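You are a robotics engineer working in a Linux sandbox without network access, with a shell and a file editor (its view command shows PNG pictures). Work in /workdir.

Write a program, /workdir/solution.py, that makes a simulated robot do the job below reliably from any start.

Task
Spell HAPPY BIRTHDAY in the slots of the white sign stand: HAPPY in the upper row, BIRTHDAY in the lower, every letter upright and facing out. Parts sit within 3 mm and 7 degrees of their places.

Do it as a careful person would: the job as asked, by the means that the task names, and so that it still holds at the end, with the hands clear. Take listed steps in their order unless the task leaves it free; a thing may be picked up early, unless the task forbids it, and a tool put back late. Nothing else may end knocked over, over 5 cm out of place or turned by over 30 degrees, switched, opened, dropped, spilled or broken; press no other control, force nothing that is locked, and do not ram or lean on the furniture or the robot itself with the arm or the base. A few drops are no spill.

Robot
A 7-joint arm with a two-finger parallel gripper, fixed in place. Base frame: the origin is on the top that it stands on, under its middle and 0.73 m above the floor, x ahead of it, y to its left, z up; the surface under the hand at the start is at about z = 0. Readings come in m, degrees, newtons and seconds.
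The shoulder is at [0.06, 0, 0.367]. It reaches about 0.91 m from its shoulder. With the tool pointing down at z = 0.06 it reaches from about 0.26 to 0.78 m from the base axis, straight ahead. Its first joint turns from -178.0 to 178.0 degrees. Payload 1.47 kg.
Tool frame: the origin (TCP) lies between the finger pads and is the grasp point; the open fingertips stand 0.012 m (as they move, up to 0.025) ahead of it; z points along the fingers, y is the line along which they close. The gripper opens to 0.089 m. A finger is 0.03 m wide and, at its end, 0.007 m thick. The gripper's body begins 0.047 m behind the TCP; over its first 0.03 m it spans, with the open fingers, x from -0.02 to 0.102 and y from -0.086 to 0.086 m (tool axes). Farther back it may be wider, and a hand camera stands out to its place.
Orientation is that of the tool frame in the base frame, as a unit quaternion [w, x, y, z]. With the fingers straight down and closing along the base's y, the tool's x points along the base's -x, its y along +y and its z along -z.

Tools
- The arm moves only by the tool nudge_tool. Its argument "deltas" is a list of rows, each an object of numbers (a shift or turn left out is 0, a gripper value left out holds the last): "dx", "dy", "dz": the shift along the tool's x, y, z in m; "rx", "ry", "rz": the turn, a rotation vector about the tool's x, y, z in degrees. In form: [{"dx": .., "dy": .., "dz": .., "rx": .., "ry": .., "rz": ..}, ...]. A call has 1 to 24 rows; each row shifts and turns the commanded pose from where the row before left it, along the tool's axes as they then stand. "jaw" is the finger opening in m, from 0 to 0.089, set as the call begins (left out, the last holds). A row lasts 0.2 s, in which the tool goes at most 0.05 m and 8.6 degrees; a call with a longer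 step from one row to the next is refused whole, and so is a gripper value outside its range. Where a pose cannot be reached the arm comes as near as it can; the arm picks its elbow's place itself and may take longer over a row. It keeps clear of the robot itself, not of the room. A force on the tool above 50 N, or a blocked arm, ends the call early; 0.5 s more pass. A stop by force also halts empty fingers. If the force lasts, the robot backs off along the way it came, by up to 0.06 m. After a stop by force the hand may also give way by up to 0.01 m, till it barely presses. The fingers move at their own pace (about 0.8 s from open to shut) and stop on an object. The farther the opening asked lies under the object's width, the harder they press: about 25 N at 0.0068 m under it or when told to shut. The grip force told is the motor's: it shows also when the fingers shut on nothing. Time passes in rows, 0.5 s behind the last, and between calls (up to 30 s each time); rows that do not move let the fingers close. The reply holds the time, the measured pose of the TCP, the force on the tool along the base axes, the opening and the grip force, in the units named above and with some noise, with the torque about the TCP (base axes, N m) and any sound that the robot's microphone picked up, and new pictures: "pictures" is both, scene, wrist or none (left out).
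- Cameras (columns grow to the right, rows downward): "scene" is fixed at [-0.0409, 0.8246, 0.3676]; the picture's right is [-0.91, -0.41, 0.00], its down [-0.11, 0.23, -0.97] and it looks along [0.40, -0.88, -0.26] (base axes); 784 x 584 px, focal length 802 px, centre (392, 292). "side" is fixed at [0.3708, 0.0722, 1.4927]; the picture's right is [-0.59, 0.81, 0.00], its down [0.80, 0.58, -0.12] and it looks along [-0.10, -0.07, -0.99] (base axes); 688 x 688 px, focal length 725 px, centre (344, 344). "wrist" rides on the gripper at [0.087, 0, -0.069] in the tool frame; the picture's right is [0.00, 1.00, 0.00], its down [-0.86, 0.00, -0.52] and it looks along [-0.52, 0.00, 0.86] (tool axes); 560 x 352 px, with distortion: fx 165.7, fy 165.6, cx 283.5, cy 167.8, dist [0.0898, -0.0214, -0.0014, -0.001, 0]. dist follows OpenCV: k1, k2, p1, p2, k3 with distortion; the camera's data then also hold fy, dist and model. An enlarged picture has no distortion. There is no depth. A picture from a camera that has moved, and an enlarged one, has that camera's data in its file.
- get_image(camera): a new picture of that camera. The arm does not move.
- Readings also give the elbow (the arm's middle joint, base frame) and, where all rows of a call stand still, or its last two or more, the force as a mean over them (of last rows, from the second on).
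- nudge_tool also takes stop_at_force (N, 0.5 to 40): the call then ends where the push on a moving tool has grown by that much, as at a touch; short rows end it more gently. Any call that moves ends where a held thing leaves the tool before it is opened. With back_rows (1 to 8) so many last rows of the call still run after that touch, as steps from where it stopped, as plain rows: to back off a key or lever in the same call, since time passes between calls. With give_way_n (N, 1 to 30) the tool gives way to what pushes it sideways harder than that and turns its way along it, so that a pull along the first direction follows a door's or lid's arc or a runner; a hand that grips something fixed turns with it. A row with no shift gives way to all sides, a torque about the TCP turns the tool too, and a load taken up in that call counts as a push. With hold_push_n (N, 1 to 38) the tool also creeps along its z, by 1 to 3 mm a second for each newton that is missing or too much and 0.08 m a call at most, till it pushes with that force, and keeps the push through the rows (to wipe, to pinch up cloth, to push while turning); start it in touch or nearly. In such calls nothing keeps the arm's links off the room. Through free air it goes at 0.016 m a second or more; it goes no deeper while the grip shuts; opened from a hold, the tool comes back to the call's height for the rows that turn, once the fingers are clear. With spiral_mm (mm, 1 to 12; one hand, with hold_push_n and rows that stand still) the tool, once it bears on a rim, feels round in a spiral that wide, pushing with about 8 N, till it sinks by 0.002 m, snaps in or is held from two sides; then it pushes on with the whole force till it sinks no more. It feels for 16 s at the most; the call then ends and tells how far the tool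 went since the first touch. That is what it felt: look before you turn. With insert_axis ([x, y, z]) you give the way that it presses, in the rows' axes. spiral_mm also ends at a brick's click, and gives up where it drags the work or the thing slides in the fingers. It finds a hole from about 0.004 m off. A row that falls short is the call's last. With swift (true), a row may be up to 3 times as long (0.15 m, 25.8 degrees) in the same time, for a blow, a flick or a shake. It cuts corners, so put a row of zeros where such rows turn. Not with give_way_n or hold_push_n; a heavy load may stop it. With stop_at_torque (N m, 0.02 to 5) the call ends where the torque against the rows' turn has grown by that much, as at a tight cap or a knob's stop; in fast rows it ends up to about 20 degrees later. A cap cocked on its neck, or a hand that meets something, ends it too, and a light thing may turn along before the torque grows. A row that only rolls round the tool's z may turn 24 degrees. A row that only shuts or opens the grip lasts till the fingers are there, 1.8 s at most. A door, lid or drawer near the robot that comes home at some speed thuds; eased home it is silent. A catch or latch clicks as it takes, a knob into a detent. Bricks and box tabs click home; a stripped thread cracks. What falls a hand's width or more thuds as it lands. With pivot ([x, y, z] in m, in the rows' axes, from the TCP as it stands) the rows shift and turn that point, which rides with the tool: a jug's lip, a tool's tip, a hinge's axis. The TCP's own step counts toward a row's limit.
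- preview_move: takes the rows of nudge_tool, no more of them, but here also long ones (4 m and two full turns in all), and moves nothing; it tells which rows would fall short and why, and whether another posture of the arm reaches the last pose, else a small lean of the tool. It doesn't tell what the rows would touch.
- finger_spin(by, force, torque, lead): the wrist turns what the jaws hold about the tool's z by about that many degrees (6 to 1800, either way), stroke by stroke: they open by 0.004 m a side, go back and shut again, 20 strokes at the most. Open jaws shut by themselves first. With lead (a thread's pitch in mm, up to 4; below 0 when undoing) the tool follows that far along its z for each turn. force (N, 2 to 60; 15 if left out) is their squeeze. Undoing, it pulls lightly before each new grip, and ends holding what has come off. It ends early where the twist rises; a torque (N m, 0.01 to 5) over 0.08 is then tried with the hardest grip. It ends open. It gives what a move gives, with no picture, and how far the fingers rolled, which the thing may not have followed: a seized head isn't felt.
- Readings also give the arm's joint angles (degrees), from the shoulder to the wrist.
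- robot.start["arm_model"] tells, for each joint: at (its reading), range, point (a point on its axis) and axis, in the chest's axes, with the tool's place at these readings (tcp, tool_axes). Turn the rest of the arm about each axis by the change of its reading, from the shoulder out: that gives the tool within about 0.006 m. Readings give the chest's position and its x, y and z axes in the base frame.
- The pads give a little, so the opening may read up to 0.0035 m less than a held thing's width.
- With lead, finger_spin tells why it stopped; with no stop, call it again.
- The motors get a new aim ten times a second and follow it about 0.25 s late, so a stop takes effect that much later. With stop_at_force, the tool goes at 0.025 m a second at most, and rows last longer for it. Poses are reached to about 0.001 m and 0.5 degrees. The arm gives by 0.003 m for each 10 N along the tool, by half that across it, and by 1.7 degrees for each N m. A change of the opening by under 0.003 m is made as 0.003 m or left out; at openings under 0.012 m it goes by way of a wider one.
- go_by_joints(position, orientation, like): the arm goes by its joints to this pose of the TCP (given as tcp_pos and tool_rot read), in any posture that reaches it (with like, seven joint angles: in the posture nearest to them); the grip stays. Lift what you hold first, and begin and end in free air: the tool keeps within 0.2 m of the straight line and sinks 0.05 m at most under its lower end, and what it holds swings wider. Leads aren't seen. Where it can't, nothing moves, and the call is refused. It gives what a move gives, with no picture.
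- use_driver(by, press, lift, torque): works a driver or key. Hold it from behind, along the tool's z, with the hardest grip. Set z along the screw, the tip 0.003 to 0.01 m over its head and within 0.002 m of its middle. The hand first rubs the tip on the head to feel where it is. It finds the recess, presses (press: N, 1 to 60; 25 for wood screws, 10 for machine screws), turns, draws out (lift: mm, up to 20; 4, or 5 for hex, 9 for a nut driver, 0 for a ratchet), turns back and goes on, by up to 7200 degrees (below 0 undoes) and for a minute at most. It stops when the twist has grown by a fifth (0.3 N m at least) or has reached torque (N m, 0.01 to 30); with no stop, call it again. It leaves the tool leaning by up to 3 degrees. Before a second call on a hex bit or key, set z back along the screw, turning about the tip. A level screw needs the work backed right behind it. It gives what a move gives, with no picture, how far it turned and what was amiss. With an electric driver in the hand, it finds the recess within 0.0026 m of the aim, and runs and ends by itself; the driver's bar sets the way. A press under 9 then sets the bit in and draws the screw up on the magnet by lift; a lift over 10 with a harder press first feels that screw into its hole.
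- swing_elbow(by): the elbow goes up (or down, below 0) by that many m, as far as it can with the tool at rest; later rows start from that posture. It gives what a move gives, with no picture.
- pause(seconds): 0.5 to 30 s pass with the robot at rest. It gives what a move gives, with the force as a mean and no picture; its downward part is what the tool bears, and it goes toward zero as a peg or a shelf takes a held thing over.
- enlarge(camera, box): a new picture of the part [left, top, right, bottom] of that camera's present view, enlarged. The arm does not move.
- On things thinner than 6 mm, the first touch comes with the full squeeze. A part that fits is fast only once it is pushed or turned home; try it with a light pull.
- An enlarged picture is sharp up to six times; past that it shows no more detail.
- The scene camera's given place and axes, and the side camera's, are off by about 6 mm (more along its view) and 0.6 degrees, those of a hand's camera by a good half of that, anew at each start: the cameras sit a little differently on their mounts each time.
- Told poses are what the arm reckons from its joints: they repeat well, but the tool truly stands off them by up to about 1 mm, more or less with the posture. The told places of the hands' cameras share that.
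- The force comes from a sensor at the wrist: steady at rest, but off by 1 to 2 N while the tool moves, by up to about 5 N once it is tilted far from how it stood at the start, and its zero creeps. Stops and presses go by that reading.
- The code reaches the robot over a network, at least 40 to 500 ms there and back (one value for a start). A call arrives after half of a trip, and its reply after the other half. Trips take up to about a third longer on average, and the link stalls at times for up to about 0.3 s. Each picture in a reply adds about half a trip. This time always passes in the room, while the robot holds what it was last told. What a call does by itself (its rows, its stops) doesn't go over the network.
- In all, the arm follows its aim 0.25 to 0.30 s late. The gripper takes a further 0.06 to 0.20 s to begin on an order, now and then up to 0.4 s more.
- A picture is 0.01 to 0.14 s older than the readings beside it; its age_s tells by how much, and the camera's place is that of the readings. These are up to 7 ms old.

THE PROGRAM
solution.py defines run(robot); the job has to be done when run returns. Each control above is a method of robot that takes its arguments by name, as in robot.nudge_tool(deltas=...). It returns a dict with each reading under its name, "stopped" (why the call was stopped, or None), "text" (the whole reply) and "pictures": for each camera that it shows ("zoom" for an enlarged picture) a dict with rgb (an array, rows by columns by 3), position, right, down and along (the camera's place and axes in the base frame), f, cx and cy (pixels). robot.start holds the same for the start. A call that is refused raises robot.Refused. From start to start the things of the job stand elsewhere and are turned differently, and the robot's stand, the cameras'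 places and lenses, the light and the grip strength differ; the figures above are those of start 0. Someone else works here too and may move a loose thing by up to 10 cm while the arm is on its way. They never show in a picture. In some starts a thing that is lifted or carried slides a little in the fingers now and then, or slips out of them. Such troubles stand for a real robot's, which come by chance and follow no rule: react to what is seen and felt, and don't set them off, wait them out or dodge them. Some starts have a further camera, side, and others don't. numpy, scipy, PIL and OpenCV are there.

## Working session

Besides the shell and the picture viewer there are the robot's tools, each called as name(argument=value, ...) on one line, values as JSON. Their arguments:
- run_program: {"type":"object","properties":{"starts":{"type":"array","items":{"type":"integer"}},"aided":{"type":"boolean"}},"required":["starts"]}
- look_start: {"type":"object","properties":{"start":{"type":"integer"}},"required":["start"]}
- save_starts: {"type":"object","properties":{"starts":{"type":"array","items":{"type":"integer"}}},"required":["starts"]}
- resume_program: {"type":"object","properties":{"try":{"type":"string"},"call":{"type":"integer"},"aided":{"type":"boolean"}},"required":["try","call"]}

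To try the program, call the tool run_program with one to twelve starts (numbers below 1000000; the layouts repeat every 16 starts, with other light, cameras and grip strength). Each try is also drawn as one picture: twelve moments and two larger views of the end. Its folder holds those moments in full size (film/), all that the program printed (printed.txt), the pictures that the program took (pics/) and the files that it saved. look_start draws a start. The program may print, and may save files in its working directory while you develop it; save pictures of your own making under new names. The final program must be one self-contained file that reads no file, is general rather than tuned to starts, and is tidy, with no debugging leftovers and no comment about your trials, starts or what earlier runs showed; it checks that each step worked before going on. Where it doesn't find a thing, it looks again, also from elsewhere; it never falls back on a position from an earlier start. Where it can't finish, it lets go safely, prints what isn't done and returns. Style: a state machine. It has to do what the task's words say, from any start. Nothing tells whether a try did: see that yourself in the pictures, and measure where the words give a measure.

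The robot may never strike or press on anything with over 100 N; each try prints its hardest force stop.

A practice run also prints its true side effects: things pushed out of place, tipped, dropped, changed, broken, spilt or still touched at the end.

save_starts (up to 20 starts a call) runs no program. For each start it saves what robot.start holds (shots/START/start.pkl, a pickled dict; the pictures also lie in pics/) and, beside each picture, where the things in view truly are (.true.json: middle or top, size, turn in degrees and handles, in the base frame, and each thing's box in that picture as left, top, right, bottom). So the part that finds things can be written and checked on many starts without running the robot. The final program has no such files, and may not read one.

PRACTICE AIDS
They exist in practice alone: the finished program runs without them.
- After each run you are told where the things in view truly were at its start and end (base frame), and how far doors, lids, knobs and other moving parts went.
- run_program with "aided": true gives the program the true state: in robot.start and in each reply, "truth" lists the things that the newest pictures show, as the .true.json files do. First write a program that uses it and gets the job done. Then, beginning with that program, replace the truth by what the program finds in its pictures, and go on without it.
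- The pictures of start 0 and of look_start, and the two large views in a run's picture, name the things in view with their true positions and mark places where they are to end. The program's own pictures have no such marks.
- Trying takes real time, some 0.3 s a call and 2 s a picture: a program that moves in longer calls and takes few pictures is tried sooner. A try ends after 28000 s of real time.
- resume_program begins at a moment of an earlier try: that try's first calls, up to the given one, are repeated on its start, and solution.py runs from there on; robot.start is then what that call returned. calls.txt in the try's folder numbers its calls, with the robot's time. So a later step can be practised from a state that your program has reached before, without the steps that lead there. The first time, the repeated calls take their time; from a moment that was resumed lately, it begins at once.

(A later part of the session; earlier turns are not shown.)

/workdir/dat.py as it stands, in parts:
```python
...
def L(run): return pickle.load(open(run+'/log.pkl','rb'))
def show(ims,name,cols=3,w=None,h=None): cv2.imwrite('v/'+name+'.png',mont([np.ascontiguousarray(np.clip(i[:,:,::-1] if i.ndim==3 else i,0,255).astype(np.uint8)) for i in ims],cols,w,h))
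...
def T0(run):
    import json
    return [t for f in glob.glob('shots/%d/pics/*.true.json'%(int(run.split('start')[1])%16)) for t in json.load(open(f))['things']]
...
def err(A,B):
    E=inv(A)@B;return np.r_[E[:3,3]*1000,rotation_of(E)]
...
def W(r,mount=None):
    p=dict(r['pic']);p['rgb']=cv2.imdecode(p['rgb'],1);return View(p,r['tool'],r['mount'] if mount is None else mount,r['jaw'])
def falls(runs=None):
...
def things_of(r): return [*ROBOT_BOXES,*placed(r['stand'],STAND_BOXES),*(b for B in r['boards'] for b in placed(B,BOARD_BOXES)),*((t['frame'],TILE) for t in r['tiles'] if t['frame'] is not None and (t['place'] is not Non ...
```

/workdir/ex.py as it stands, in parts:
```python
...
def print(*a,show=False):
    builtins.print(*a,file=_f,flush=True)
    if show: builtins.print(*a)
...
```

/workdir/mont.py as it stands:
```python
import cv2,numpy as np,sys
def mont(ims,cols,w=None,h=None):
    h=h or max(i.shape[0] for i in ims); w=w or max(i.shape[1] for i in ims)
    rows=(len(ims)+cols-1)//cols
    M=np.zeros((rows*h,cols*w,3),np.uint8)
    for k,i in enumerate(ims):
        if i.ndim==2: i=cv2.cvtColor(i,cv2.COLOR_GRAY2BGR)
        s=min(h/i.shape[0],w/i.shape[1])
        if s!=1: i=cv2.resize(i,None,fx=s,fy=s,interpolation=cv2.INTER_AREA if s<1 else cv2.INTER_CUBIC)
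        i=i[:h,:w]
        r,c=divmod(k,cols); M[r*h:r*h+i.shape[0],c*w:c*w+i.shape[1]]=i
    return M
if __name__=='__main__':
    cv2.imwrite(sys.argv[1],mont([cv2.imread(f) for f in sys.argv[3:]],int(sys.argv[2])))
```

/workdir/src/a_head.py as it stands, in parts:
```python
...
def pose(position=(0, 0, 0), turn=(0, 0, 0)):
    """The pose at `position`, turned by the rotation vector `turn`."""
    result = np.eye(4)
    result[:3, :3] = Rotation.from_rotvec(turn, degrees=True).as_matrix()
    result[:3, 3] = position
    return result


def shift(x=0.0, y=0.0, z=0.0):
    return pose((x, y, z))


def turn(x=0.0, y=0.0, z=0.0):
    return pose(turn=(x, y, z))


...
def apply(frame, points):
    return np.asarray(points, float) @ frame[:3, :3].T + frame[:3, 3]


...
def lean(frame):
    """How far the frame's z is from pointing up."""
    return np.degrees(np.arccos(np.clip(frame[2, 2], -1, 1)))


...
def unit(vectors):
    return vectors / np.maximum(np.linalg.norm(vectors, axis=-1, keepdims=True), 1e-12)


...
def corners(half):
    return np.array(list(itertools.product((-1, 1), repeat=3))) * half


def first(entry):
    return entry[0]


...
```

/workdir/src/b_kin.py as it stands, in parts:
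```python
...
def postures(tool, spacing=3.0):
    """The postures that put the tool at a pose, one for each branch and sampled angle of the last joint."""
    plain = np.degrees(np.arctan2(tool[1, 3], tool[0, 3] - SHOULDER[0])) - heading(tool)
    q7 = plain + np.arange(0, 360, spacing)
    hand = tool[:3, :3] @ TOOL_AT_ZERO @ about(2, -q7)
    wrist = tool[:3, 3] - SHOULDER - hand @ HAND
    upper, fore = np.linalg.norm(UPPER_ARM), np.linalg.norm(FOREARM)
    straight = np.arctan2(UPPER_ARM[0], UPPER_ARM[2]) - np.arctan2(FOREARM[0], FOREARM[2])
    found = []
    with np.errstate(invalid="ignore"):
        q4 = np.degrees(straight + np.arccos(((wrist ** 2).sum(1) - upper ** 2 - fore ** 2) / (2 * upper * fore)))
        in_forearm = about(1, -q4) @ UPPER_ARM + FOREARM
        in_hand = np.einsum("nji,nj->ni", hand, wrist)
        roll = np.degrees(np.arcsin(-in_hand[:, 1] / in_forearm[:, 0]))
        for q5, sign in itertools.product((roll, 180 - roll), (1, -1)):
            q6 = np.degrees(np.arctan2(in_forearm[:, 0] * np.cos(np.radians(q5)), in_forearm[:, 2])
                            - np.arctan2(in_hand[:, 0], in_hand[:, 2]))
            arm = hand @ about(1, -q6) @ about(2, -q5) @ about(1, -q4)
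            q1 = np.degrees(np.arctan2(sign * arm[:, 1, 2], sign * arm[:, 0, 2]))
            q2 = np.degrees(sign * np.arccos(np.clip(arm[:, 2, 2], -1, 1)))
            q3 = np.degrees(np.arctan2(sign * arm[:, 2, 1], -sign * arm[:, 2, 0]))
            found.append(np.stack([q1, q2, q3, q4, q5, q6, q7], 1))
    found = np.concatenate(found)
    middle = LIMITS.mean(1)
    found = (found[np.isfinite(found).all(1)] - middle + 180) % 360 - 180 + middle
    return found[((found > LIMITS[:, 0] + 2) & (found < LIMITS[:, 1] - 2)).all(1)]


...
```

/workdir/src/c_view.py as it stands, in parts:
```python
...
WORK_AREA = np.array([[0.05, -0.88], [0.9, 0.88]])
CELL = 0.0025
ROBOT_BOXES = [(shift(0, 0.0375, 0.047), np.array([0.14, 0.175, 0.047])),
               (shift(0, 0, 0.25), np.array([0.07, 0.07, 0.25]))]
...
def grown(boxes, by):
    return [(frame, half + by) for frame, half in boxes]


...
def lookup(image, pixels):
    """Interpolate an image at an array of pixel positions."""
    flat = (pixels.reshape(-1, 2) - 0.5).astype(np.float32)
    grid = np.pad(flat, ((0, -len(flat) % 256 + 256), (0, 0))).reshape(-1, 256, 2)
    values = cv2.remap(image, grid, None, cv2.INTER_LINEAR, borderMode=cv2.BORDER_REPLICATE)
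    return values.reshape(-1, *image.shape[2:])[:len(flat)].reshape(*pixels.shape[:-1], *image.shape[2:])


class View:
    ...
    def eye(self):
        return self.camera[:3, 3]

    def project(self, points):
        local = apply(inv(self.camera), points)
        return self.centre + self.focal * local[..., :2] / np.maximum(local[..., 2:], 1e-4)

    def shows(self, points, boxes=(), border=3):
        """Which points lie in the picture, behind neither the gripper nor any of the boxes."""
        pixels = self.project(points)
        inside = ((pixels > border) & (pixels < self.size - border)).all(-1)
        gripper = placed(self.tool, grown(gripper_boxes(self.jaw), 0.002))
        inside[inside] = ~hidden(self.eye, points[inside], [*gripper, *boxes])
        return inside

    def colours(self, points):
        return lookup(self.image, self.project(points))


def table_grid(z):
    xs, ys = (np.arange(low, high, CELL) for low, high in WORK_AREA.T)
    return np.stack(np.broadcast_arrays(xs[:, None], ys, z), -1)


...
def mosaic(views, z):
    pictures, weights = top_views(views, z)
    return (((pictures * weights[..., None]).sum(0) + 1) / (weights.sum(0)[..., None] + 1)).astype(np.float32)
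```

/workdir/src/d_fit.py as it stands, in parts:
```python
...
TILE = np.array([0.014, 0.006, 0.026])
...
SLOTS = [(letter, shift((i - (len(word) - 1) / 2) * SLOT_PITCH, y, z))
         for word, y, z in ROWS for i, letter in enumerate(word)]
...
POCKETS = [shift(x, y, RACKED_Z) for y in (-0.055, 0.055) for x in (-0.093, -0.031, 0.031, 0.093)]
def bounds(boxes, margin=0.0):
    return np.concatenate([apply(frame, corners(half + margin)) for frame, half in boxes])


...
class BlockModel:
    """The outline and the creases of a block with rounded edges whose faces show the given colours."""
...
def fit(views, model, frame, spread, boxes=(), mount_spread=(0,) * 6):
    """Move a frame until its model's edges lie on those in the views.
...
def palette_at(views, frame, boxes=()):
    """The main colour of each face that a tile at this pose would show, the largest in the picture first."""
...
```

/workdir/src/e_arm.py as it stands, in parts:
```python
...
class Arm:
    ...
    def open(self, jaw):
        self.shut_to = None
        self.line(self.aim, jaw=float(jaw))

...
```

View /workdir/v/dcases.png

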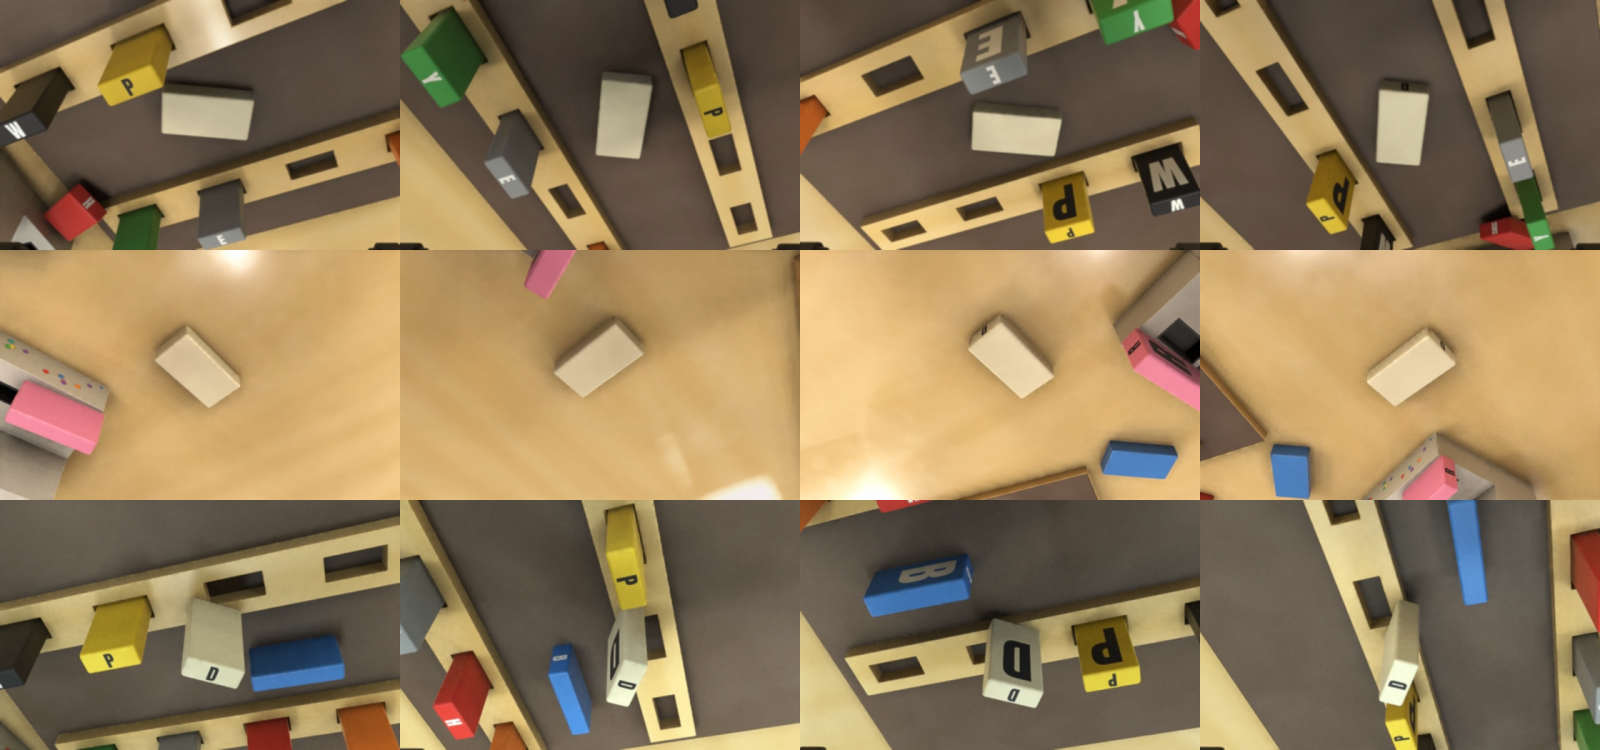

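```bash
cd /workdir
cat > src/d_seek.py <<'E'


# ---------------------------------------------------------------- finding a tile that has fallen or been moved

RESTING = [turn(x=90), turn(y=90), np.eye(4)]
# A tile's edges: the direction of each and the normals of the two faces that meet there.
EDGES = np.array([np.roll(np.eye(3), -axis, 0) * [[1], [one], [other]]
                  for axis, one, other in itertools.product(range(3), (1, -1), (1, -1))])


def relief(boxes):
    """For each cell of the table: the height of what stands on it."""
    heights = np.zeros(table_grid(0).shape[:2], np.float32)
    for frame, half in sorted(boxes, key=lambda box: bounds([box])[:, 2].max()):
        points = bounds([(frame, half)])
        cv2.fillConvexPoly(heights, cv2.convexHull(np.rint(cells(points)).astype(np.int32)), points[:, 2].max())
    return heights


def cells(points):
    return (points[..., 1::-1] - WORK_AREA[0, ::-1]) / CELL


def akin(colours, colour):
    """From 0 to 1: how well colours could be the given one, in any light and with any white balance."""
    angle = np.degrees(np.arccos(np.clip(unit(colours + 8) @ unit(colour + 8), -1, 1)))
    return 1 / (1 + (angle / 11) ** 4)


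def news(view, before, colour, tiles):
    """For each pixel: how strongly it shows a thing of this colour that is new there and none of the known tiles."""
    signs = akin(view.image, colour).astype(np.float32)
    if before is not None:
        ratio = np.log((view.image + 15) / (before.image + 15))
        signs *= np.clip(np.linalg.norm(ratio - np.median(ratio, axis=(0, 1)), axis=-1) / 0.2 - 0.4, 0.02, 1)
    for frame in tiles:
        points = apply(frame, corners(TILE + 0.003))
        if view.shows(points, border=-30).any():
            cv2.fillConvexPoly(signs, cv2.convexHull(np.rint(view.project(points)).astype(np.int32)), 0)
    return signs


def tile_candidates(views, signs, heights, count):
    """The places at which the views' signs agree best, as frames on what lies under them."""
    grid = table_grid(heights + 0.012)
    seen = [view.shows(grid, ROBOT_BOXES) * (view.eye[2] / np.linalg.norm(grid - view.eye, axis=-1)) ** 2
            for view in views]
    score = sum(weight * lookup(picture, view.project(grid)) for view, picture, weight in zip(views, signs, seen))
    score = cv2.GaussianBlur(score / (sum(seen) + 0.2), (0, 0), 0.008 / CELL)
    found = []
    for _ in range(count):
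        cell = np.unravel_index(np.argmax(score), score.shape)
        found.append((score[cell], shift(*grid[cell]) @ shift(z=-0.012)))
        score[np.linalg.norm(grid[..., :2] - grid[cell][:2], axis=-1) < 0.04] = 0
    return found


def outline_score(views, places, axes, colour, reach):
    """For each pose: how much of a tile's outline there has its colour within `reach` inside and another outside."""
    along, front, side = EDGES.transpose(1, 0, 2)
    points = ((front + side) + along * np.array([-0.6, 0, 0.6])[:, None, None]) * TILE
    total = 0
    for view in views:
        sight = np.einsum("nji,nj->ni", axes, view.eye - places)[:, None] - points[1]
        which, edge = np.nonzero((sight * front).sum(-1) * (sight * side).sum(-1) < 0)
        out = unit(np.cross(along[edge], sight[which, edge]))
        out *= reach * np.sign((out * points[1, edge]).sum(-1, keepdims=True))
        inner, outer = (view.colours(places[which] + (axes[which] @ (points[:, edge] + sign * out).transpose(1, 2, 0)
                                                      ).transpose(2, 0, 1)) for sign in (-1, 1))
        contrast = np.tanh(np.linalg.norm(np.log((inner + 15) / (outer + 15)), axis=-1) / 0.25)
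        inside, outside = akin(inner, colour), akin(outer, colour)
        score = (contrast * inside * (1 - 0.4 * outside)).mean(0)
        weight = np.sqrt(along[edge] @ TILE)
        total = total + np.bincount(which, score * weight) / np.bincount(which, weight)
    return total / len(views)


def likely_poses(views, spot, colour, heights):
    """Poses near a spot at which the views seem to show a tile, the likeliest first."""
    dice, count, chains = np.random.default_rng(0), 24000, 48
    turns = (Rotation.from_rotvec(dice.normal(0, 1, (count, 3)) * dice.choice((0, 0.35), (count, 1)))
             * Rotation.from_euler("z", dice.uniform(0, np.pi, (count, 1)))
             * Rotation.from_matrix(np.array(RESTING)[dice.choice(3, count, p=(0.5, 0.25, 0.25)), :3, :3]))
    axes, places = turns.as_matrix(), spot[:3, 3] + dice.normal(0, 0.012, (count, 3))
    points = places[:, None] + (corners(TILE - 0.002) * [[[1, 1, share]] for share in (0.33, 1)]
                                ).reshape(-1, 3) @ axes.transpose(0, 2, 1)
    places[:, 2] += (lookup(heights, cells(points) + 0.5) - points[..., 2]).max(1) + 0.002
    score = outline_score(views, places, axes, colour, 0.004)
    best = np.argsort(-score)[:chains]
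    for reach in (0.004, 0.003, 0.003, 0.002, 0.002, 0.0015, 0.001, 0.001):
        steps = dice.normal(0, 1, (chains, 60, 6)) * dice.uniform(0, reach, (chains, 60, 1))
        steps[:, 0] = 0
        places = (places[best, None] + steps[..., :3]).reshape(-1, 3)
        axes = Rotation.from_rotvec(45 * steps[..., 3:].reshape(-1, 3)).as_matrix() @ axes[best].repeat(60, 0)
        score = outline_score(views, places, axes, colour, reach)
        best = score.reshape(chains, 60).argmax(1) + 60 * np.arange(chains)
    return [(score[i], pose(places[i], Rotation.from_matrix(axes[i]).as_rotvec(degrees=True)))
            for i in best[np.argsort(-score[best])]]
E
cat > /tmp/t20.py <<'E'
from dat import *
F=falls()
ims=[]
for i,f in enumerate(F):
    t=f['truth'];r=f['over'][0];t0=time.time()
    views=[W(x) for x in f['over']];first_=[W(x,r['mount']) for x in f['first']]
    colour=np.median(f['tile']['palette'],axis=0)
    tiles=[x['frame'] for x in r['tiles'] if x['frame'] is not None and len(x['palette'])]
    ex=[x['frame'] for x in r['tiles'] if x['frame'] is not None and not len(x['palette'])]
    H=relief(things_of(r)[2:])
    ref=[W(x,r['mount']) for x in f['ref']]
    signs=[news(v,b,colour,tiles) for v,b in zip(views,first_)]
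    # earlier dropped tiles stay in the scene: blank them
    signs=[s*(news(v,b,colour,[])/np.maximum(akin(v.image,colour),1e-6)>0.1) if 0 else s for s,v,b in zip(signs,views,ref)]
    c=tile_candidates(views,signs,H,4)
    print(i,SLOTS[f['place']][0],' '.join('%.2f/%3.0f%s'%(s,1000*np.linalg.norm(p[:2,3]-t['centre'][:2]),'*' if any(np.linalg.norm(p[:2,3]-e[:2,3])<.03 for e in ex) else ' ') for s,p in c),'%.1fs'%(time.time()-t0))
E
python3 - < /tmp/t20.py
```

```text
0 B 0.86/  8  0.48/ 33  0.14/ 52  0.09/880  1.1s
1 I 0.64/ 16  0.28/257* 0.27/285* 0.16/667  1.1s
2 R 0.83/  9  0.44/169  0.38/594  0.37/107  1.1s
3 T 0.72/ 10  0.43/239* 0.27/220  0.19/ 32* 1.1s
4 H 0.55/  9  0.08/ 32  0.06/916  0.05/372* 1.0s
5 D 0.88/645  0.86/705  0.83/ 76  0.82/583  1.0s
6 Y 0.53/  2  0.22/354* 0.20/345* 0.19/ 40  1.1s
7 H 0.59/288* 0.57/  3  0.09/254  0.06/644  1.1s
8 A 0.61/ 19* 0.49/299* 0.15/267* 0.14/228  1.1s
9 P 0.59/  2  0.29/344  0.28/228  0.27/132* 1.0s
10 P 0.75/  4  0.62/156* 0.32/314  0.31/196* 1.0s
11 Y 0.84/  8  0.52/406* 0.26/ 74* 0.24/ 32  1.0s
12 I 0.60/190  0.28/231  0.25/321  0.25/359  1.1s
13 R 0.73/  8  0.51/430  0.48/408  0.40/145* 1.1s
14 T 0.68/  7  0.35/149* 0.33/ 52  0.16/969  1.1s
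15 H 0.49/106  0.14/105  0.08/963  0.04/209* 1.1s
16 D 0.81/571  0.79/510  0.79/495  0.78/353  1.0s
17 A 0.69/  5  0.51/133* 0.26/105* 0.15/612  1.0s
18 H 0.51/ 19  0.49/331* 0.25/ 23  0.20/436* 1.0s
19 P 0.73/ 12  0.58/487* 0.31/ 29  0.27/175  1.0s
20 Y 0.75/ 12  0.58/511* 0.37/ 28  0.16/278* 1.0s
21 B 0.69/  4  0.14/ 36  0.13/1292  0.12/ 44  1.1s
22 I 0.86/  3  0.33/450* 0.28/489* 0.16/676  1.1s
23 R 0.85/  4* 0.39/250  0.37/215  0.32/514  1.1s
24 T 0.83/  6  0.31/547* 0.17/561  0.15/ 34  1.1s
25 H 0.45/ 17  0.10/ 24  0.05/546  0.04/751  1.1s
26 D 0.86/682  0.85/549  0.83/744  0.83/612  1.1s
27 A 0.77/  2  0.42/218* 0.19/258* 0.13/713  1.1s
28 Y 0.64/  7  0.19/409* 0.16/422* 0.15/ 34  1.0s
29 H 0.67/  6  0.43/594* 0.23/509* 0.13/ 35  1.1s
30 A 0.79/240* 0.53/282* 0.41/321* 0.36/  4  1.1s
31 P 0.66/ 10  0.56/169* 0.30/ 30  0.28/317* 1.1s
32 P 0.67/  1  0.60/341* 0.59/398* 0.29/111* 1.1s
33 Y 0.64/200* 0.51/  5  0.21/167  0.20/ 45* 1.1s
```

```bash
cd /workdir && python3 - <<'E'
from dat import *
F=falls()
ims=[]
for i in (5,16,12,15):
    f=F[i];t=f['truth'];r=f['over'][0]
    views=[W(x) for x in f['over']];first_=[W(x,r['mount']) for x in f['first']]
    colour=np.median(f['tile']['palette'],axis=0)
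    tiles=[x['frame'] for x in r['tiles'] if x['frame'] is not None and len(x['palette'])]
    k=np.argmin([np.linalg.norm(v.eye[:2]-t['centre'][:2]) for v in views]);v,b=views[k],first_[k]
    s=news(v,b,colour,tiles);im=v.image.copy();u=v.project(np.array(t['centre']));cv2.circle(im,(int(u[0]),int(u[1])),18,(255,0,255),1)
    ims+=[b.image,im,np.dstack([s*255]*3)];print(err(v.tool,b.tool))
show(ims,'news',3,560,350)
E
```

```text
[-0.19 -0.19  0.14  0.01 -0.26 -0.16]
[-0.21 -0.08  0.67 -0.16 -0.31 -0.09]
[-0.8  -0.17  0.12  0.44  0.03  0.2 ]
[-0.45 -0.23  0.58 -0.16 -0.14 -0.29]
```

View /workdir/v/news.png

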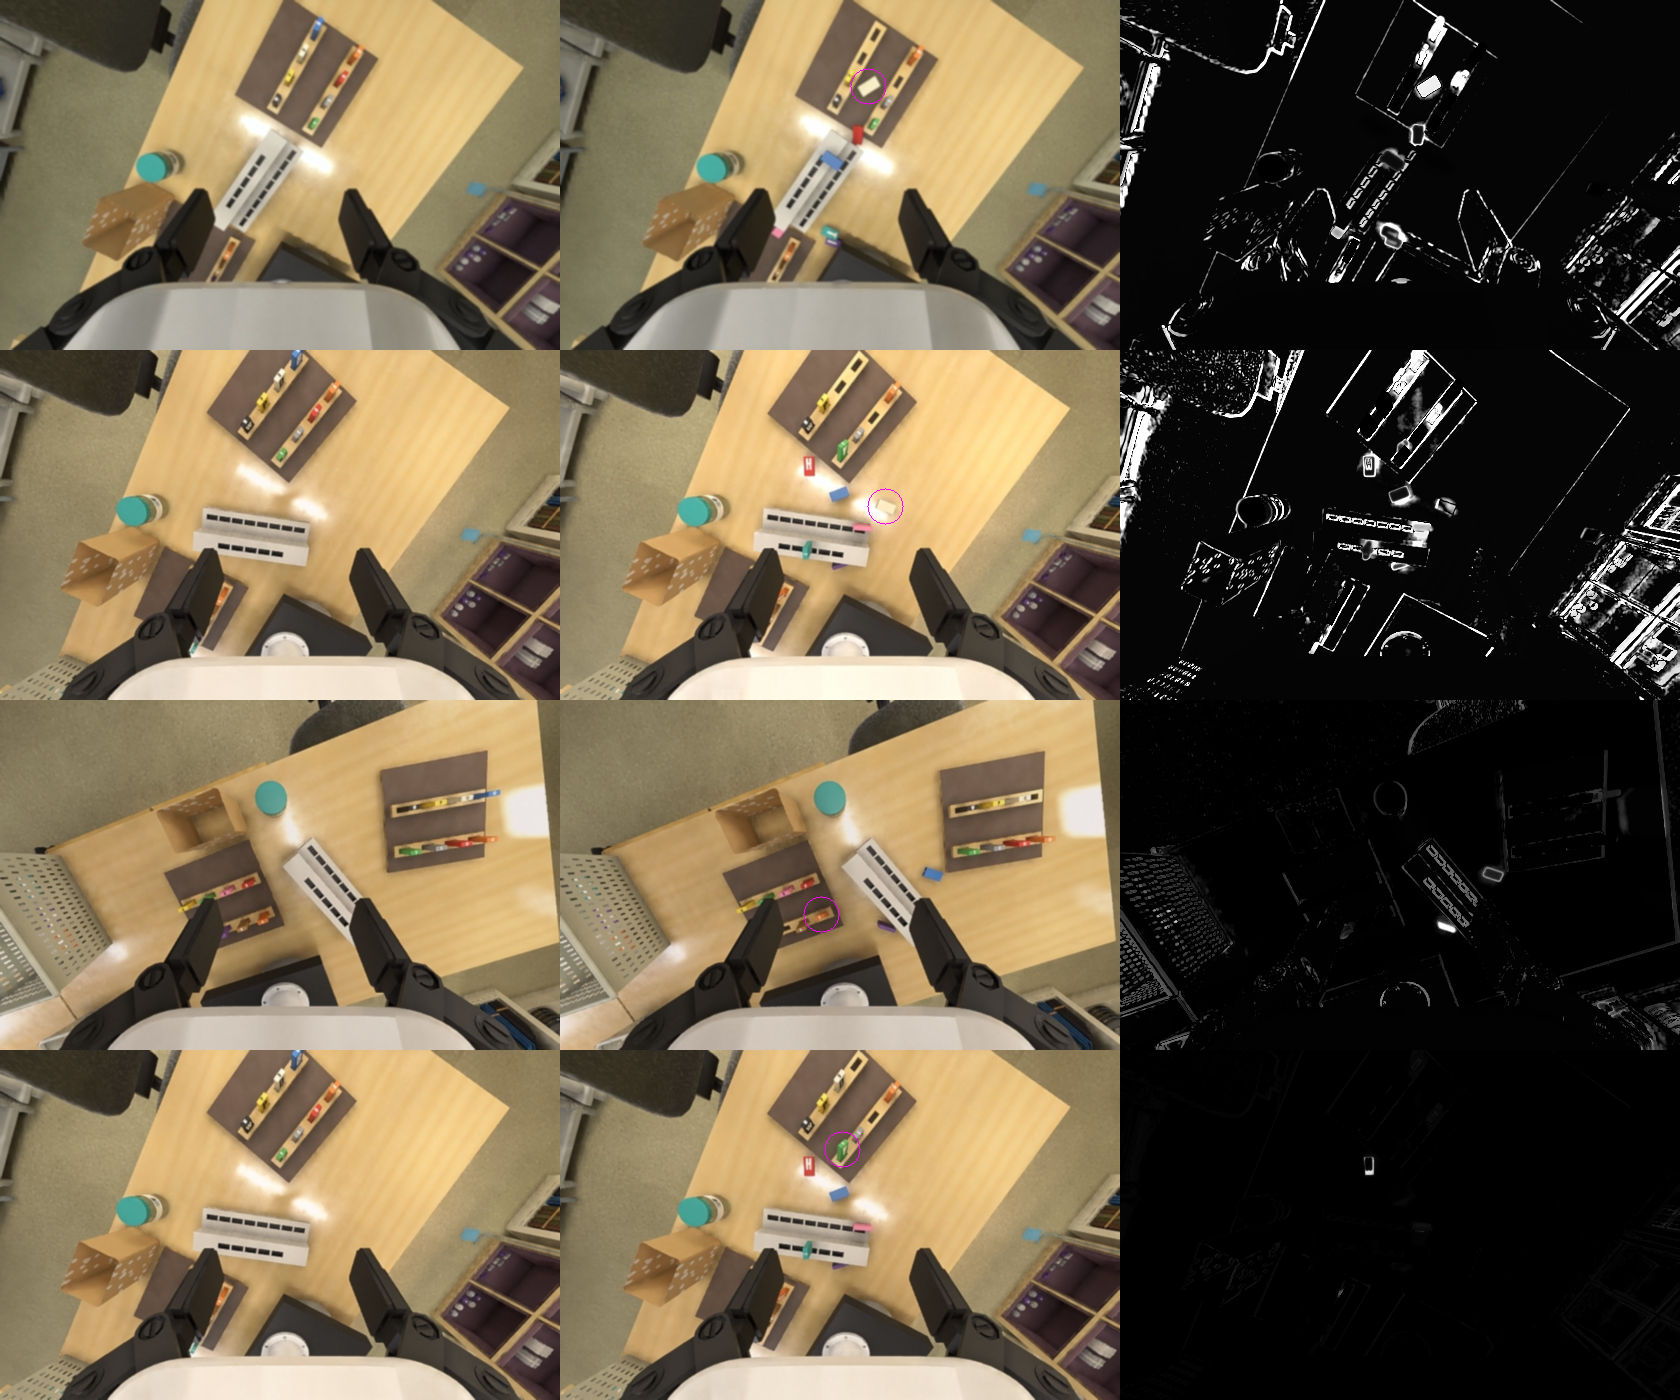

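```bash
cd /workdir && python3 - <<'E'
s=open('src/d_seek.py').read()
a=s.index('def news(');b=s.index('def outline_score')
s=s[:a]+'''def novelty(view, before):
    """From 0 to 1 for each pixel: how much it differs from all pixels near it in an earlier view from the same pose."""
    now, then, near = np.log(view.image + 15), np.log(before.image + 15), np.ones((5, 5))
    now = now - np.median(now - then, axis=(0, 1))
    excess = now - np.clip(now, cv2.erode(then, near), cv2.dilate(then, near))
    return np.clip(np.linalg.norm(excess, axis=-1) / 0.15 - 0.2, 0.02, 1)


def cover(view, boxes):
    """1 for the pixels in which one of the boxes lies, else 0."""
    mask = np.zeros(view.image.shape[:2], np.float32)
    for box in boxes:
        points = bounds([box])
        if view.shows(points, border=-30).any():
            cv2.fillConvexPoly(mask, cv2.convexHull(np.rint(view.project(points)).astype(np.int32)), 1)
    return mask


def tile_candidates(views, signs, heights, last_seen, count):
    """The places at which the views' signs of a tile agree best: (score, frame), best first."""
    grid = table_grid(heights + 0.012)
    seen = [view.shows(grid, ROBOT_BOXES) * (view.eye[2] / np.linalg.norm(grid - view.eye, axis=-1)) ** 2
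            for view in views]
    score = sum(weight * lookup(picture, view.project(grid)) for view, picture, weight in zip(views, signs, seen))
    score = cv2.GaussianBlur(score / (sum(seen) + 0.2), (0, 0), 0.008 / CELL)
    score /= 1 + (np.linalg.norm(grid[..., :2] - last_seen[:2, 3], axis=-1) / 0.22) ** 3
    found = []
    for _ in range(count):
        cell = np.unravel_index(np.argmax(score), score.shape)
        found.append((score[cell], shift(*grid[cell]) @ shift(z=-0.012)))
        score[np.linalg.norm(grid[..., :2] - grid[cell][:2], axis=-1) < 0.04] = 0
    return found


'''+s[b:]
open('src/d_seek.py','w').write(s)
E
cat > /tmp/t20.py <<'E'
from dat import *
F=falls()
dice=np.random.default_rng(0)
for i,f in enumerate(F):
    t=f['truth'];r=f['over'][0];t0=time.time()
    views=[W(x) for x in f['over']];first_=[W(x,r['mount']) for x in f['first']]
    colour=np.median(f['tile']['palette'],axis=0)
    tiles=[(x['frame'],TILE) for x in r['tiles'] if x['frame'] is not None and len(x['palette'])]
    ex=[x['frame'] for x in r['tiles'] if x['frame'] is not None and not len(x['palette'])]
    H=relief(things_of(r)[2:])
    pockets=[(B@p,TILE+.003) for B in r['boards'] for p in POCKETS]
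    signs=[akin(v.image,colour)*novelty(v,b)*(1-cover(v,grown(tiles,.003)+[(e,np.ones(3)*.02) for e in ex]))*(1-.75*cover(v,pockets)) for v,b in zip(views,first_)]
    c=tile_candidates(views,signs,H,shift(*(t['centre']+dice.normal(0,.07,3))),4)
    print(i,SLOTS[f['place']][0],' '.join('%.2f/%3.0f%s'%(s,1000*np.linalg.norm(p[:2,3]-t['centre'][:2]),'*' if any(np.linalg.norm(p[:2,3]-e[:2,3])<.03 for e in ex) else ' ') for s,p in c),'%.1fs'%(time.time()-t0))
E
python3 - < /tmp/t20.py
cat > /tmp/t21.py <<'E'
from dat import *
F=falls()
dice=np.random.default_rng(0);ims=[]
for i,f in enumerate(F):
    if i in(12,15): continue
    t=f['truth'];r=f['close'][0];t0=time.time()
    views=[W(x) for x in f['close']]
    colour=np.median(f['tile']['palette'],axis=0);boxes=things_of(r)
    H=relief(boxes[2:]);spot=shift(*(t['centre']+dice.normal(0,.008,3)))
    P=likely_poses(views,spot,colour,H);t1=time.time()-t0
    res=[]
    for s,p in P[:4]:
        pal=palette_at(views,p,boxes)[:4]
        if pal: q,sup,_=fit(views,BlockModel(pal),p,[.002,.002,.002,4,4,4],grown(boxes,-.0005));res.append((sup,s,q))
    sup,s,q=max(res,key=first)
    print(i,SLOTS[f['place']][0],'coarse',' '.join('%.2f/%.0f'%(s,1000*np.linalg.norm(p[:3,3]-t['centre'])) for s,p in P[:6]),'good',sum(np.linalg.norm(p[:3,3]-t['centre'])<.004 for s,p in P),'sup',np.round([x[0] for x in res],2),'err',1000*(q[:3,3]-t['centre']),'tilt %.0f/%d'%(lean(q),t['tilt']),'%.1fs %.1fs'%(t1,time.time()-t0))
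E
python3 - < /tmp/t21.py
```

```text
0 B 0.75/  3  0.15/ 38  0.09/ 39  0.03/ 43  1.0s
1 I 0.64/ 16  0.04/293* 0.04/249  0.01/372  1.0s
2 R 0.74/ 14  0.27/ 27  0.07/116  0.07/142  1.0s
3 T 0.55/ 13  0.07/ 29  0.02/258* 0.01/217  1.0s
4 H 0.37/  6  0.04/ 34  0.01/ 38  0.01/174  1.1s
5 D 0.80/  2  0.31/ 41  0.23/ 70  0.17/103* 1.0s
6 Y 0.10/ 13  0.08/ 54  0.03/146  0.03/ 77  1.1s
7 H 0.18/  6  0.03/300* 0.01/ 48  0.01/ 87  1.1s
8 A 0.10/ 15  0.03/ 70  0.03/ 26* 0.02/309* 1.1s
9 P 0.44/  6  0.11/ 35  0.06/179  0.04/219  1.1s
10 P 0.67/  6  0.13/ 38  0.08/ 43  0.07/185  1.1s
11 Y 0.63/  7  0.23/ 34  0.08/ 63  0.05/ 58  1.1s
12 I 0.43/188  0.16/229  0.09/208  0.06/319  1.0s
13 R 0.33/  6  0.28/ 80  0.12/ 39  0.11/316  1.1s
14 T 0.36/  6  0.17/ 62  0.03/128  0.03/129* 1.1s
15 H 0.47/106  0.12/105  0.03/ 67  0.02/139  1.0s
16 D 0.47/123* 0.45/ 13  0.43/ 27  0.39/116  1.1s
17 A 0.66/  5  0.08/ 35  0.08/ 46  0.06/140* 1.0s
18 H 0.46/ 19  0.24/ 22  0.01/ 40* 0.01/324* 1.0s
19 P 0.63/  9  0.06/ 32  0.04/194  0.03/360  1.0s
20 Y 0.67/ 12  0.35/ 28  0.05/ 84  0.04/ 94  1.1s
21 B 0.68/  4  0.14/ 36  0.12/ 44  0.02/ 39  1.0s
22 I 0.69/  7  0.17/ 33  0.05/356  0.03/ 46  1.0s
23 R 0.39/ 23  0.21/ 30  0.16/ 38  0.11/ 51  1.0s
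24 T 0.78/  2  0.11/ 39  0.06/ 42  0.02/ 40  1.0s
25 H 0.43/ 18  0.08/ 24  0.05/ 30  0.02/189  1.1s
26 D 0.21/ 49  0.18/459  0.16/397  0.14/ 82  1.1s
27 A 0.75/  6  0.16/ 36  0.05/ 93  0.05/ 71  1.1s
28 Y 0.58/  7  0.16/ 34  0.06/ 39  0.05/ 47  1.1s
29 H 0.39/ 16  0.02/ 26  0.01/ 52  0.01/114  1.1s
30 A 0.27/  5  0.07/262  0.06/212  0.05/150  1.1s
31 P 0.19/ 16  0.11/132  0.10/190  0.08/ 28  1.1s
32 P 0.64/  3  0.07/130  0.07/ 37  0.05/123  1.1s
33 Y 0.21/ 15  0.15/ 26  0.07/ 67  0.06/248  1.1s
0 B coarse 0.89/1 0.89/1 0.89/1 0.88/1 0.88/1 0.88/1 good 48 sup [0.99 0.99 0.98 0.99] err [0.33 0.42 0.19] tilt 90/90 1.2s 1.6s
1 I coarse 0.45/0 0.45/0 0.45/0 0.45/0 0.45/0 0.45/0 good 29 sup [1. 1. 1. 1.] err [-0.17  0.43  0.12] tilt 92/90 0.9s 1.1s
2 R coarse 0.65/1 0.65/1 0.65/2 0.65/1 0.65/2 0.65/1 good 47 sup [0.85 0.84 0.84 0.84] err [-0.85 -0.06  0.37] tilt 90/90 1.2s 1.6s
3 T coarse 0.79/2 0.79/2 0.78/2 0.78/2 0.78/2 0.78/2 good 41 sup [0.87 0.87 0.86 0.89] err [-1.03  1.39 -0.26] tilt 89/90 1.1s 1.5s
4 H coarse 0.72/0 0.72/1 0.71/1 0.71/1 0.70/0 0.70/1 good 42 sup [0.9 0.9 0.9 0.9] err [-0.12  0.22  0.24] tilt 73/73 1.1s 1.5s
5 D coarse 0.56/1 0.56/1 0.56/1 0.56/1 0.56/1 0.56/1 good 47 sup [0.83 0.84 0.83 0.84] err [0.2  1.02 0.4 ] tilt 90/90 1.2s 1.6s
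6 Y coarse 0.73/1 0.72/1 0.72/1 0.72/1 0.72/1 0.71/1 good 48 sup [0.89 0.89 0.89 0.89] err [0.43 0.96 0.2 ] tilt 0/0 1.1s 1.6s
7 H coarse 0.57/1 0.57/1 0.56/1 0.55/0 0.55/1 0.55/1 good 45 sup [0.87 0.87 0.87 0.88] err [-0.53  0.75  0.22] tilt 90/90 1.2s 1.5s
8 A coarse 0.52/1 0.52/1 0.52/1 0.51/1 0.51/1 0.50/1 good 34 sup [0.86 0.86 0.86 0.86] err [-0.19  0.84 -0.07] tilt 90/90 1.1s 1.5s
9 P coarse 0.52/1 0.52/1 0.52/1 0.52/1 0.52/1 0.52/1 good 44 sup [0.85 0.84 0.86 0.85] err [-0.8   1.09 -0.36] tilt 90/90 1.1s 1.4s
10 P coarse 0.64/1 0.64/1 0.64/1 0.64/1 0.64/1 0.64/1 good 48 sup [0.77 0.76 0.77 0.77] err [-0.65  0.65  0.15] tilt 90/90 1.1s 1.5s
11 Y coarse 0.78/1 0.77/1 0.77/1 0.77/1 0.76/1 0.75/1 good 48 sup [0.92 0.92 0.91 0.92] err [-0.88  0.25  0.41] tilt 99/99 1.1s 1.5s
13 R coarse 0.67/2 0.67/2 0.67/2 0.67/2 0.66/2 0.66/2 good 48 sup [0.79 0.78 0.78 0.78] err [-0.01  1.58 -0.63] tilt 90/90 1.1s 1.6s
14 T coarse 0.63/1 0.62/2 0.62/2 0.62/1 0.62/1 0.62/1 good 39 sup [0.66 0.66 0.65 0.65] err [-0.7   0.97 -0.09] tilt 1/0 1.2s 1.5s
16 D coarse 0.51/3 0.51/3 0.51/3 0.51/3 0.51/3 0.50/3 good 48 sup [0.79 0.79 0.78 0.79] err [-0.06  1.48 -0.43] tilt 90/90 1.1s 1.6s
17 A coarse 0.79/2 0.79/2 0.79/2 0.79/2 0.79/2 0.79/2 good 48 sup [0.84 0.85 0.85 0.84] err [-0.52  1.86 -0.72] tilt 91/90 1.2s 1.6s
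18 H coarse 0.52/3 0.52/2 0.51/2 0.51/2 0.51/2 0.51/2 good 38 sup [0.66 0.66 0.66 0.67] err [-0.03  0.92  1.3 ] tilt 90/90 1.2s 1.6s
19 P coarse 0.82/2 0.82/2 0.82/2 0.81/2 0.81/2 0.81/2 good 46 sup [0.81 0.81 0.81 0.81] err [-1.42 -0.1  -0.68] tilt 69/111 1.2s 1.7s
20 Y coarse 0.81/1 0.81/1 0.81/1 0.81/1 0.81/1 0.80/1 good 48 sup [0.85 0.85 0.85 0.85] err [-1.18  0.04 -0.37] tilt 90/90 1.2s 1.6s
21 B coarse 0.84/1 0.84/1 0.84/1 0.84/1 0.84/1 0.84/1 good 48 sup [0.74 0.73 0.75 0.73] err [-0.08 -0.56  0.23] tilt 91/90 1.2s 1.6s
22 I coarse 0.73/1 0.73/1 0.72/1 0.72/1 0.72/1 0.72/1 good 48 sup [0.73 0.73 0.74 0.74] err [ 0.96 -0.11 -0.73] tilt 90/90 1.2s 1.6s
23 R coarse 0.73/1 0.73/1 0.73/1 0.73/1 0.72/1 0.72/1 good 48 sup [0.91 0.92 0.91 0.91] err [ 0.73 -0.23 -0.15] tilt 105/105 1.1s 1.5s
24 T coarse 0.73/1 0.73/1 0.72/1 0.72/1 0.72/1 0.72/1 good 48 sup [0.85 0.85 0.83 0.84] err [ 0.45 -0.27 -1.06] tilt 104/104 1.1s 1.5s
25 H coarse 0.39/2 0.38/2 0.38/2 0.38/2 0.38/2 0.38/2 good 39 sup [0.51 0.51 0.51 0.52] err [ 1.65 -0.37 -0.68] tilt 90/90 1.2s 1.6s
26 D coarse 0.54/1 0.54/1 0.54/1 0.54/1 0.54/1 0.54/1 good 36 sup [0.85 0.85 0.86 0.86] err [-0.28 -0.69 -0.29] tilt 0/0 1.2s 1.6s
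27 A coarse 0.68/1 0.67/1 0.67/1 0.67/1 0.67/1 0.67/1 good 48 sup [0.85 0.85 0.85 0.85] err [ 0.24  0.44 -0.4 ] tilt 90/90 1.2s 1.6s
28 Y coarse 0.74/1 0.74/1 0.73/1 0.73/1 0.73/1 0.73/1 good 46 sup [0.87 0.87 0.87 0.87] err [ 0.59 -1.35  0.01] tilt 90/90 1.1s 1.5s
29 H coarse 0.66/1 0.66/1 0.66/1 0.66/1 0.66/1 0.66/1 good 48 sup [0.93 0.93 0.93 0.93] err [-0.35 -0.74  0.04] tilt 90/90 1.1s 1.5s
30 A coarse 0.61/2 0.61/1 0.61/1 0.60/2 0.60/2 0.60/2 good 42 sup [0.88 0.88 0.88 0.89] err [ 0.05 -0.51  0.19] tilt 0/0 1.1s 1.5s
31 P coarse 0.81/1 0.81/1 0.81/1 0.81/2 0.80/1 0.80/1 good 48 sup [0.91 0.91 0.91 0.91] err [ 0.96 -0.91 -0.12] tilt 90/90 1.1s 1.5s
32 P coarse 0.71/1 0.71/1 0.71/1 0.71/1 0.70/1 0.70/2 good 48 sup [0.93 0.92 0.92 0.92] err [ 0.49 -0.9  -0.42] tilt 68/112 1.1s 1.5s
33 Y coarse 0.73/1 0.72/1 0.72/1 0.72/1 0.72/1 0.72/1 good 48 sup [0.87 0.88 0.87 0.88] err [ 0.83 -0.59 -0.24] tilt 4/4 1.1s 1.6s
```

```bash
cd /workdir; ls runs | tail -32 | tr '\n' ' '; python3 - <<'E'
from dat import *
ims=[]
for run in sorted(glob.glob('runs/019_*')+glob.glob('runs/020_*')+['runs/015_start13']):
    if not os.path.exists(run+'/log.pkl'): continue
    log=L(run)
    try: vs=[W(r,log[-1]['mount']) for r in log[:4]]
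    except Exception as e: print(run,e);continue
    m=mosaic(vs,0);ims.append(np.clip(m*[190,160,110],0,255)[::-1,::-1])
    print(run,[(t['name'],t['centre'],t['size']) for t in T0(run) if t['name'] not in('letter tile',)][:8])
show(ims,'mos',2,704,340)
E
```

```text
002_start4 003_start4 004_start4 005_start4 006_start4 007_start4 008_start4 009_start4 010_start4 011_start4 012_start4 013_start0 013_start1 013_start10 013_start2 013_start3 013_start5 013_start6 013_start7 014_start6 015_start13 015_start8 016_start8 017_start8 018_start8 019_start10 019_start15 019_start4 019_start8 020_start12 020_start14 020_start9 runs/015_start13 [('sign stand', [0.246, -0.123, 0.033], [0.3, 0.108, 0.066]), ('spare letter', [0.325, -0.337, 0.035], [0.028, 0.012, 0.052]), ('spare letter', [0.215, -0.399, 0.035], [0.028, 0.012, 0.052]), ('sign stand', [0.246, -0.123, 0.033], [0.3, 0.108, 0.066]), ('spare letter', [0.325, -0.337, 0.035], [0.028, 0.012, 0.052]), ('spare letter', [0.215, -0.399, 0.035], [0.028, 0.012, 0.052]), ('sign stand', [0.246, -0.123, 0.033], [0.3, 0.108, 0.066]), ('spare letter', [0.325, -0.337, 0.035], [0.028, 0.012, 0.052])]
runs/019_start10 [('sign stand', [0.261, -0.3, 0.033], [0.3, 0.108, 0.066]), ('spare letter', [0.306, -0.568, 0.035], [0.028, 0.012, 0.052]), ('spare letter', [0.431, -0.553, 0.035], [0.028, 0.012, 0.052]), ('sign stand', [0.261, -0.3, 0.033], [0.3, 0.108, 0.066]), ('spare letter', [0.306, -0.568, 0.035], [0.028, 0.012, 0.052]), ('spare letter', [0.431, -0.553, 0.035], [0.028, 0.012, 0.052]), ('sign stand', [0.261, -0.3, 0.033], [0.3, 0.108, 0.066]), ('spare letter', [0.306, -0.568, 0.035], [0.028, 0.012, 0.052])]
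runs/019_start15 [('sign stand', [0.351, 0.078, 0.033], [0.3, 0.108, 0.066]), ('spare letter', [0.281, 0.349, 0.035], [0.028, 0.012, 0.052]), ('left letter board', [0.362, 0.378, 0.01], [0.27, 0.28, 0.019]), ('sign stand', [0.351, 0.078, 0.033], [0.3, 0.108, 0.066]), ('spare letter', [0.281, 0.349, 0.035], [0.028, 0.012, 0.052]), ('left letter board', [0.362, 0.378, 0.01], [0.27, 0.28, 0.019]), ('sign stand', [0.351, 0.078, 0.033], [0.3, 0.108, 0.066]), ('spare letter', [0.281, 0.349, 0.035], [0.028, 0.012, 0.052])]
runs/019_start4 [('sign stand', [0.219, -0.168, 0.033], [0.3, 0.108, 0.066]), ('spare letter', [0.421, -0.392, 0.035], [0.028, 0.012, 0.052]), ('spare letter', [0.31, -0.453, 0.035], [0.028, 0.012, 0.052]), ('sign stand', [0.219, -0.168, 0.033], [0.3, 0.108, 0.066]), ('spare letter', [0.421, -0.392, 0.035], [0.028, 0.012, 0.052]), ('spare letter', [0.31, -0.453, 0.035], [0.028, 0.012, 0.052]), ('sign stand', [0.219, -0.168, 0.033], [0.3, 0.108, 0.066]), ('spare letter', [0.421, -0.392, 0.035], [0.028, 0.012, 0.052])]
runs/019_start8 [('sign stand', [0.214, 0.275, 0.033], [0.3, 0.108, 0.066]), ('favour jar lid', [0.565, 0.35, 0.081], [0.071, 0.071, 0.014]), ('favour jar', [0.565, 0.35, 0.043], [0.072, 0.071, 0.085]), ('sign stand', [0.214, 0.275, 0.033], [0.3, 0.108, 0.066]), ('favour jar lid', [0.565, 0.35, 0.081], [0.071, 0.071, 0.014]), ('favour jar', [0.565, 0.35, 0.043], [0.072, 0.071, 0.085]), ('sign stand', [0.214, 0.275, 0.033], [0.3, 0.108, 0.066]), ('favour jar lid', [0.565, 0.35, 0.081], [0.071, 0.071, 0.014])]
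runs/020_start12 [('sign stand', [0.272, -0.223, 0.033], [0.3, 0.108, 0.066]), ('favour jar lid', [0.515, -0.15, 0.081], [0.071, 0.071, 0.014]), ('spare letter', [0.334, -0.445, 0.035], [0.028, 0.012, 0.052]), ('sign stand', [0.272, -0.223, 0.033], [0.3, 0.108, 0.066]), ('favour jar lid', [0.515, -0.15, 0.081], [0.071, 0.071, 0.014]), ('spare letter', [0.334, -0.445, 0.035], [0.028, 0.012, 0.052]), ('sign stand', [0.272, -0.223, 0.033], [0.3, 0.108, 0.066]), ('favour jar lid', [0.515, -0.15, 0.081], [0.071, 0.071, 0.014])]
runs/020_start14 [('sign stand', [0.285, -0.222, 0.033], [0.3, 0.108, 0.066]), ('spare letter', [0.312, -0.506, 0.035], [0.028, 0.012, 0.052]), ('spare letter', [0.431, -0.465, 0.035], [0.028, 0.012, 0.052]), ('sign stand', [0.285, -0.222, 0.033], [0.3, 0.108, 0.066]), ('spare letter', [0.312, -0.506, 0.035], [0.028, 0.012, 0.052]), ('spare letter', [0.431, -0.465, 0.035], [0.028, 0.012, 0.052]), ('sign stand', [0.285, -0.222, 0.033], [0.3, 0.108, 0.066]), ('spare letter', [0.312, -0.506, 0.035], [0.028, 0.012, 0.052])]Traceback (most recent call last):
  File "<stdin>", line 9, in <module>
KeyError: 'size'
```

View /workdir/v/mos.png

```text
The path /workdir/v/mos.png does not exist. Please provide a valid path.
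```

```bash
cd /workdir && python3 - <<'E'
from dat import *
ims=[]
for run in sorted(glob.glob('runs/019_*')+glob.glob('runs/020_*')+['runs/015_start13']):
    log=L(run)
    vs=[W(r,log[-1]['mount']) for r in log[:4]]
    m=mosaic(vs,0);ims.append(np.clip(m*[190,160,110],0,255)[::-1,::-1])
show(ims,'mos',2,704,340)
E
```

```text
(no output)
```

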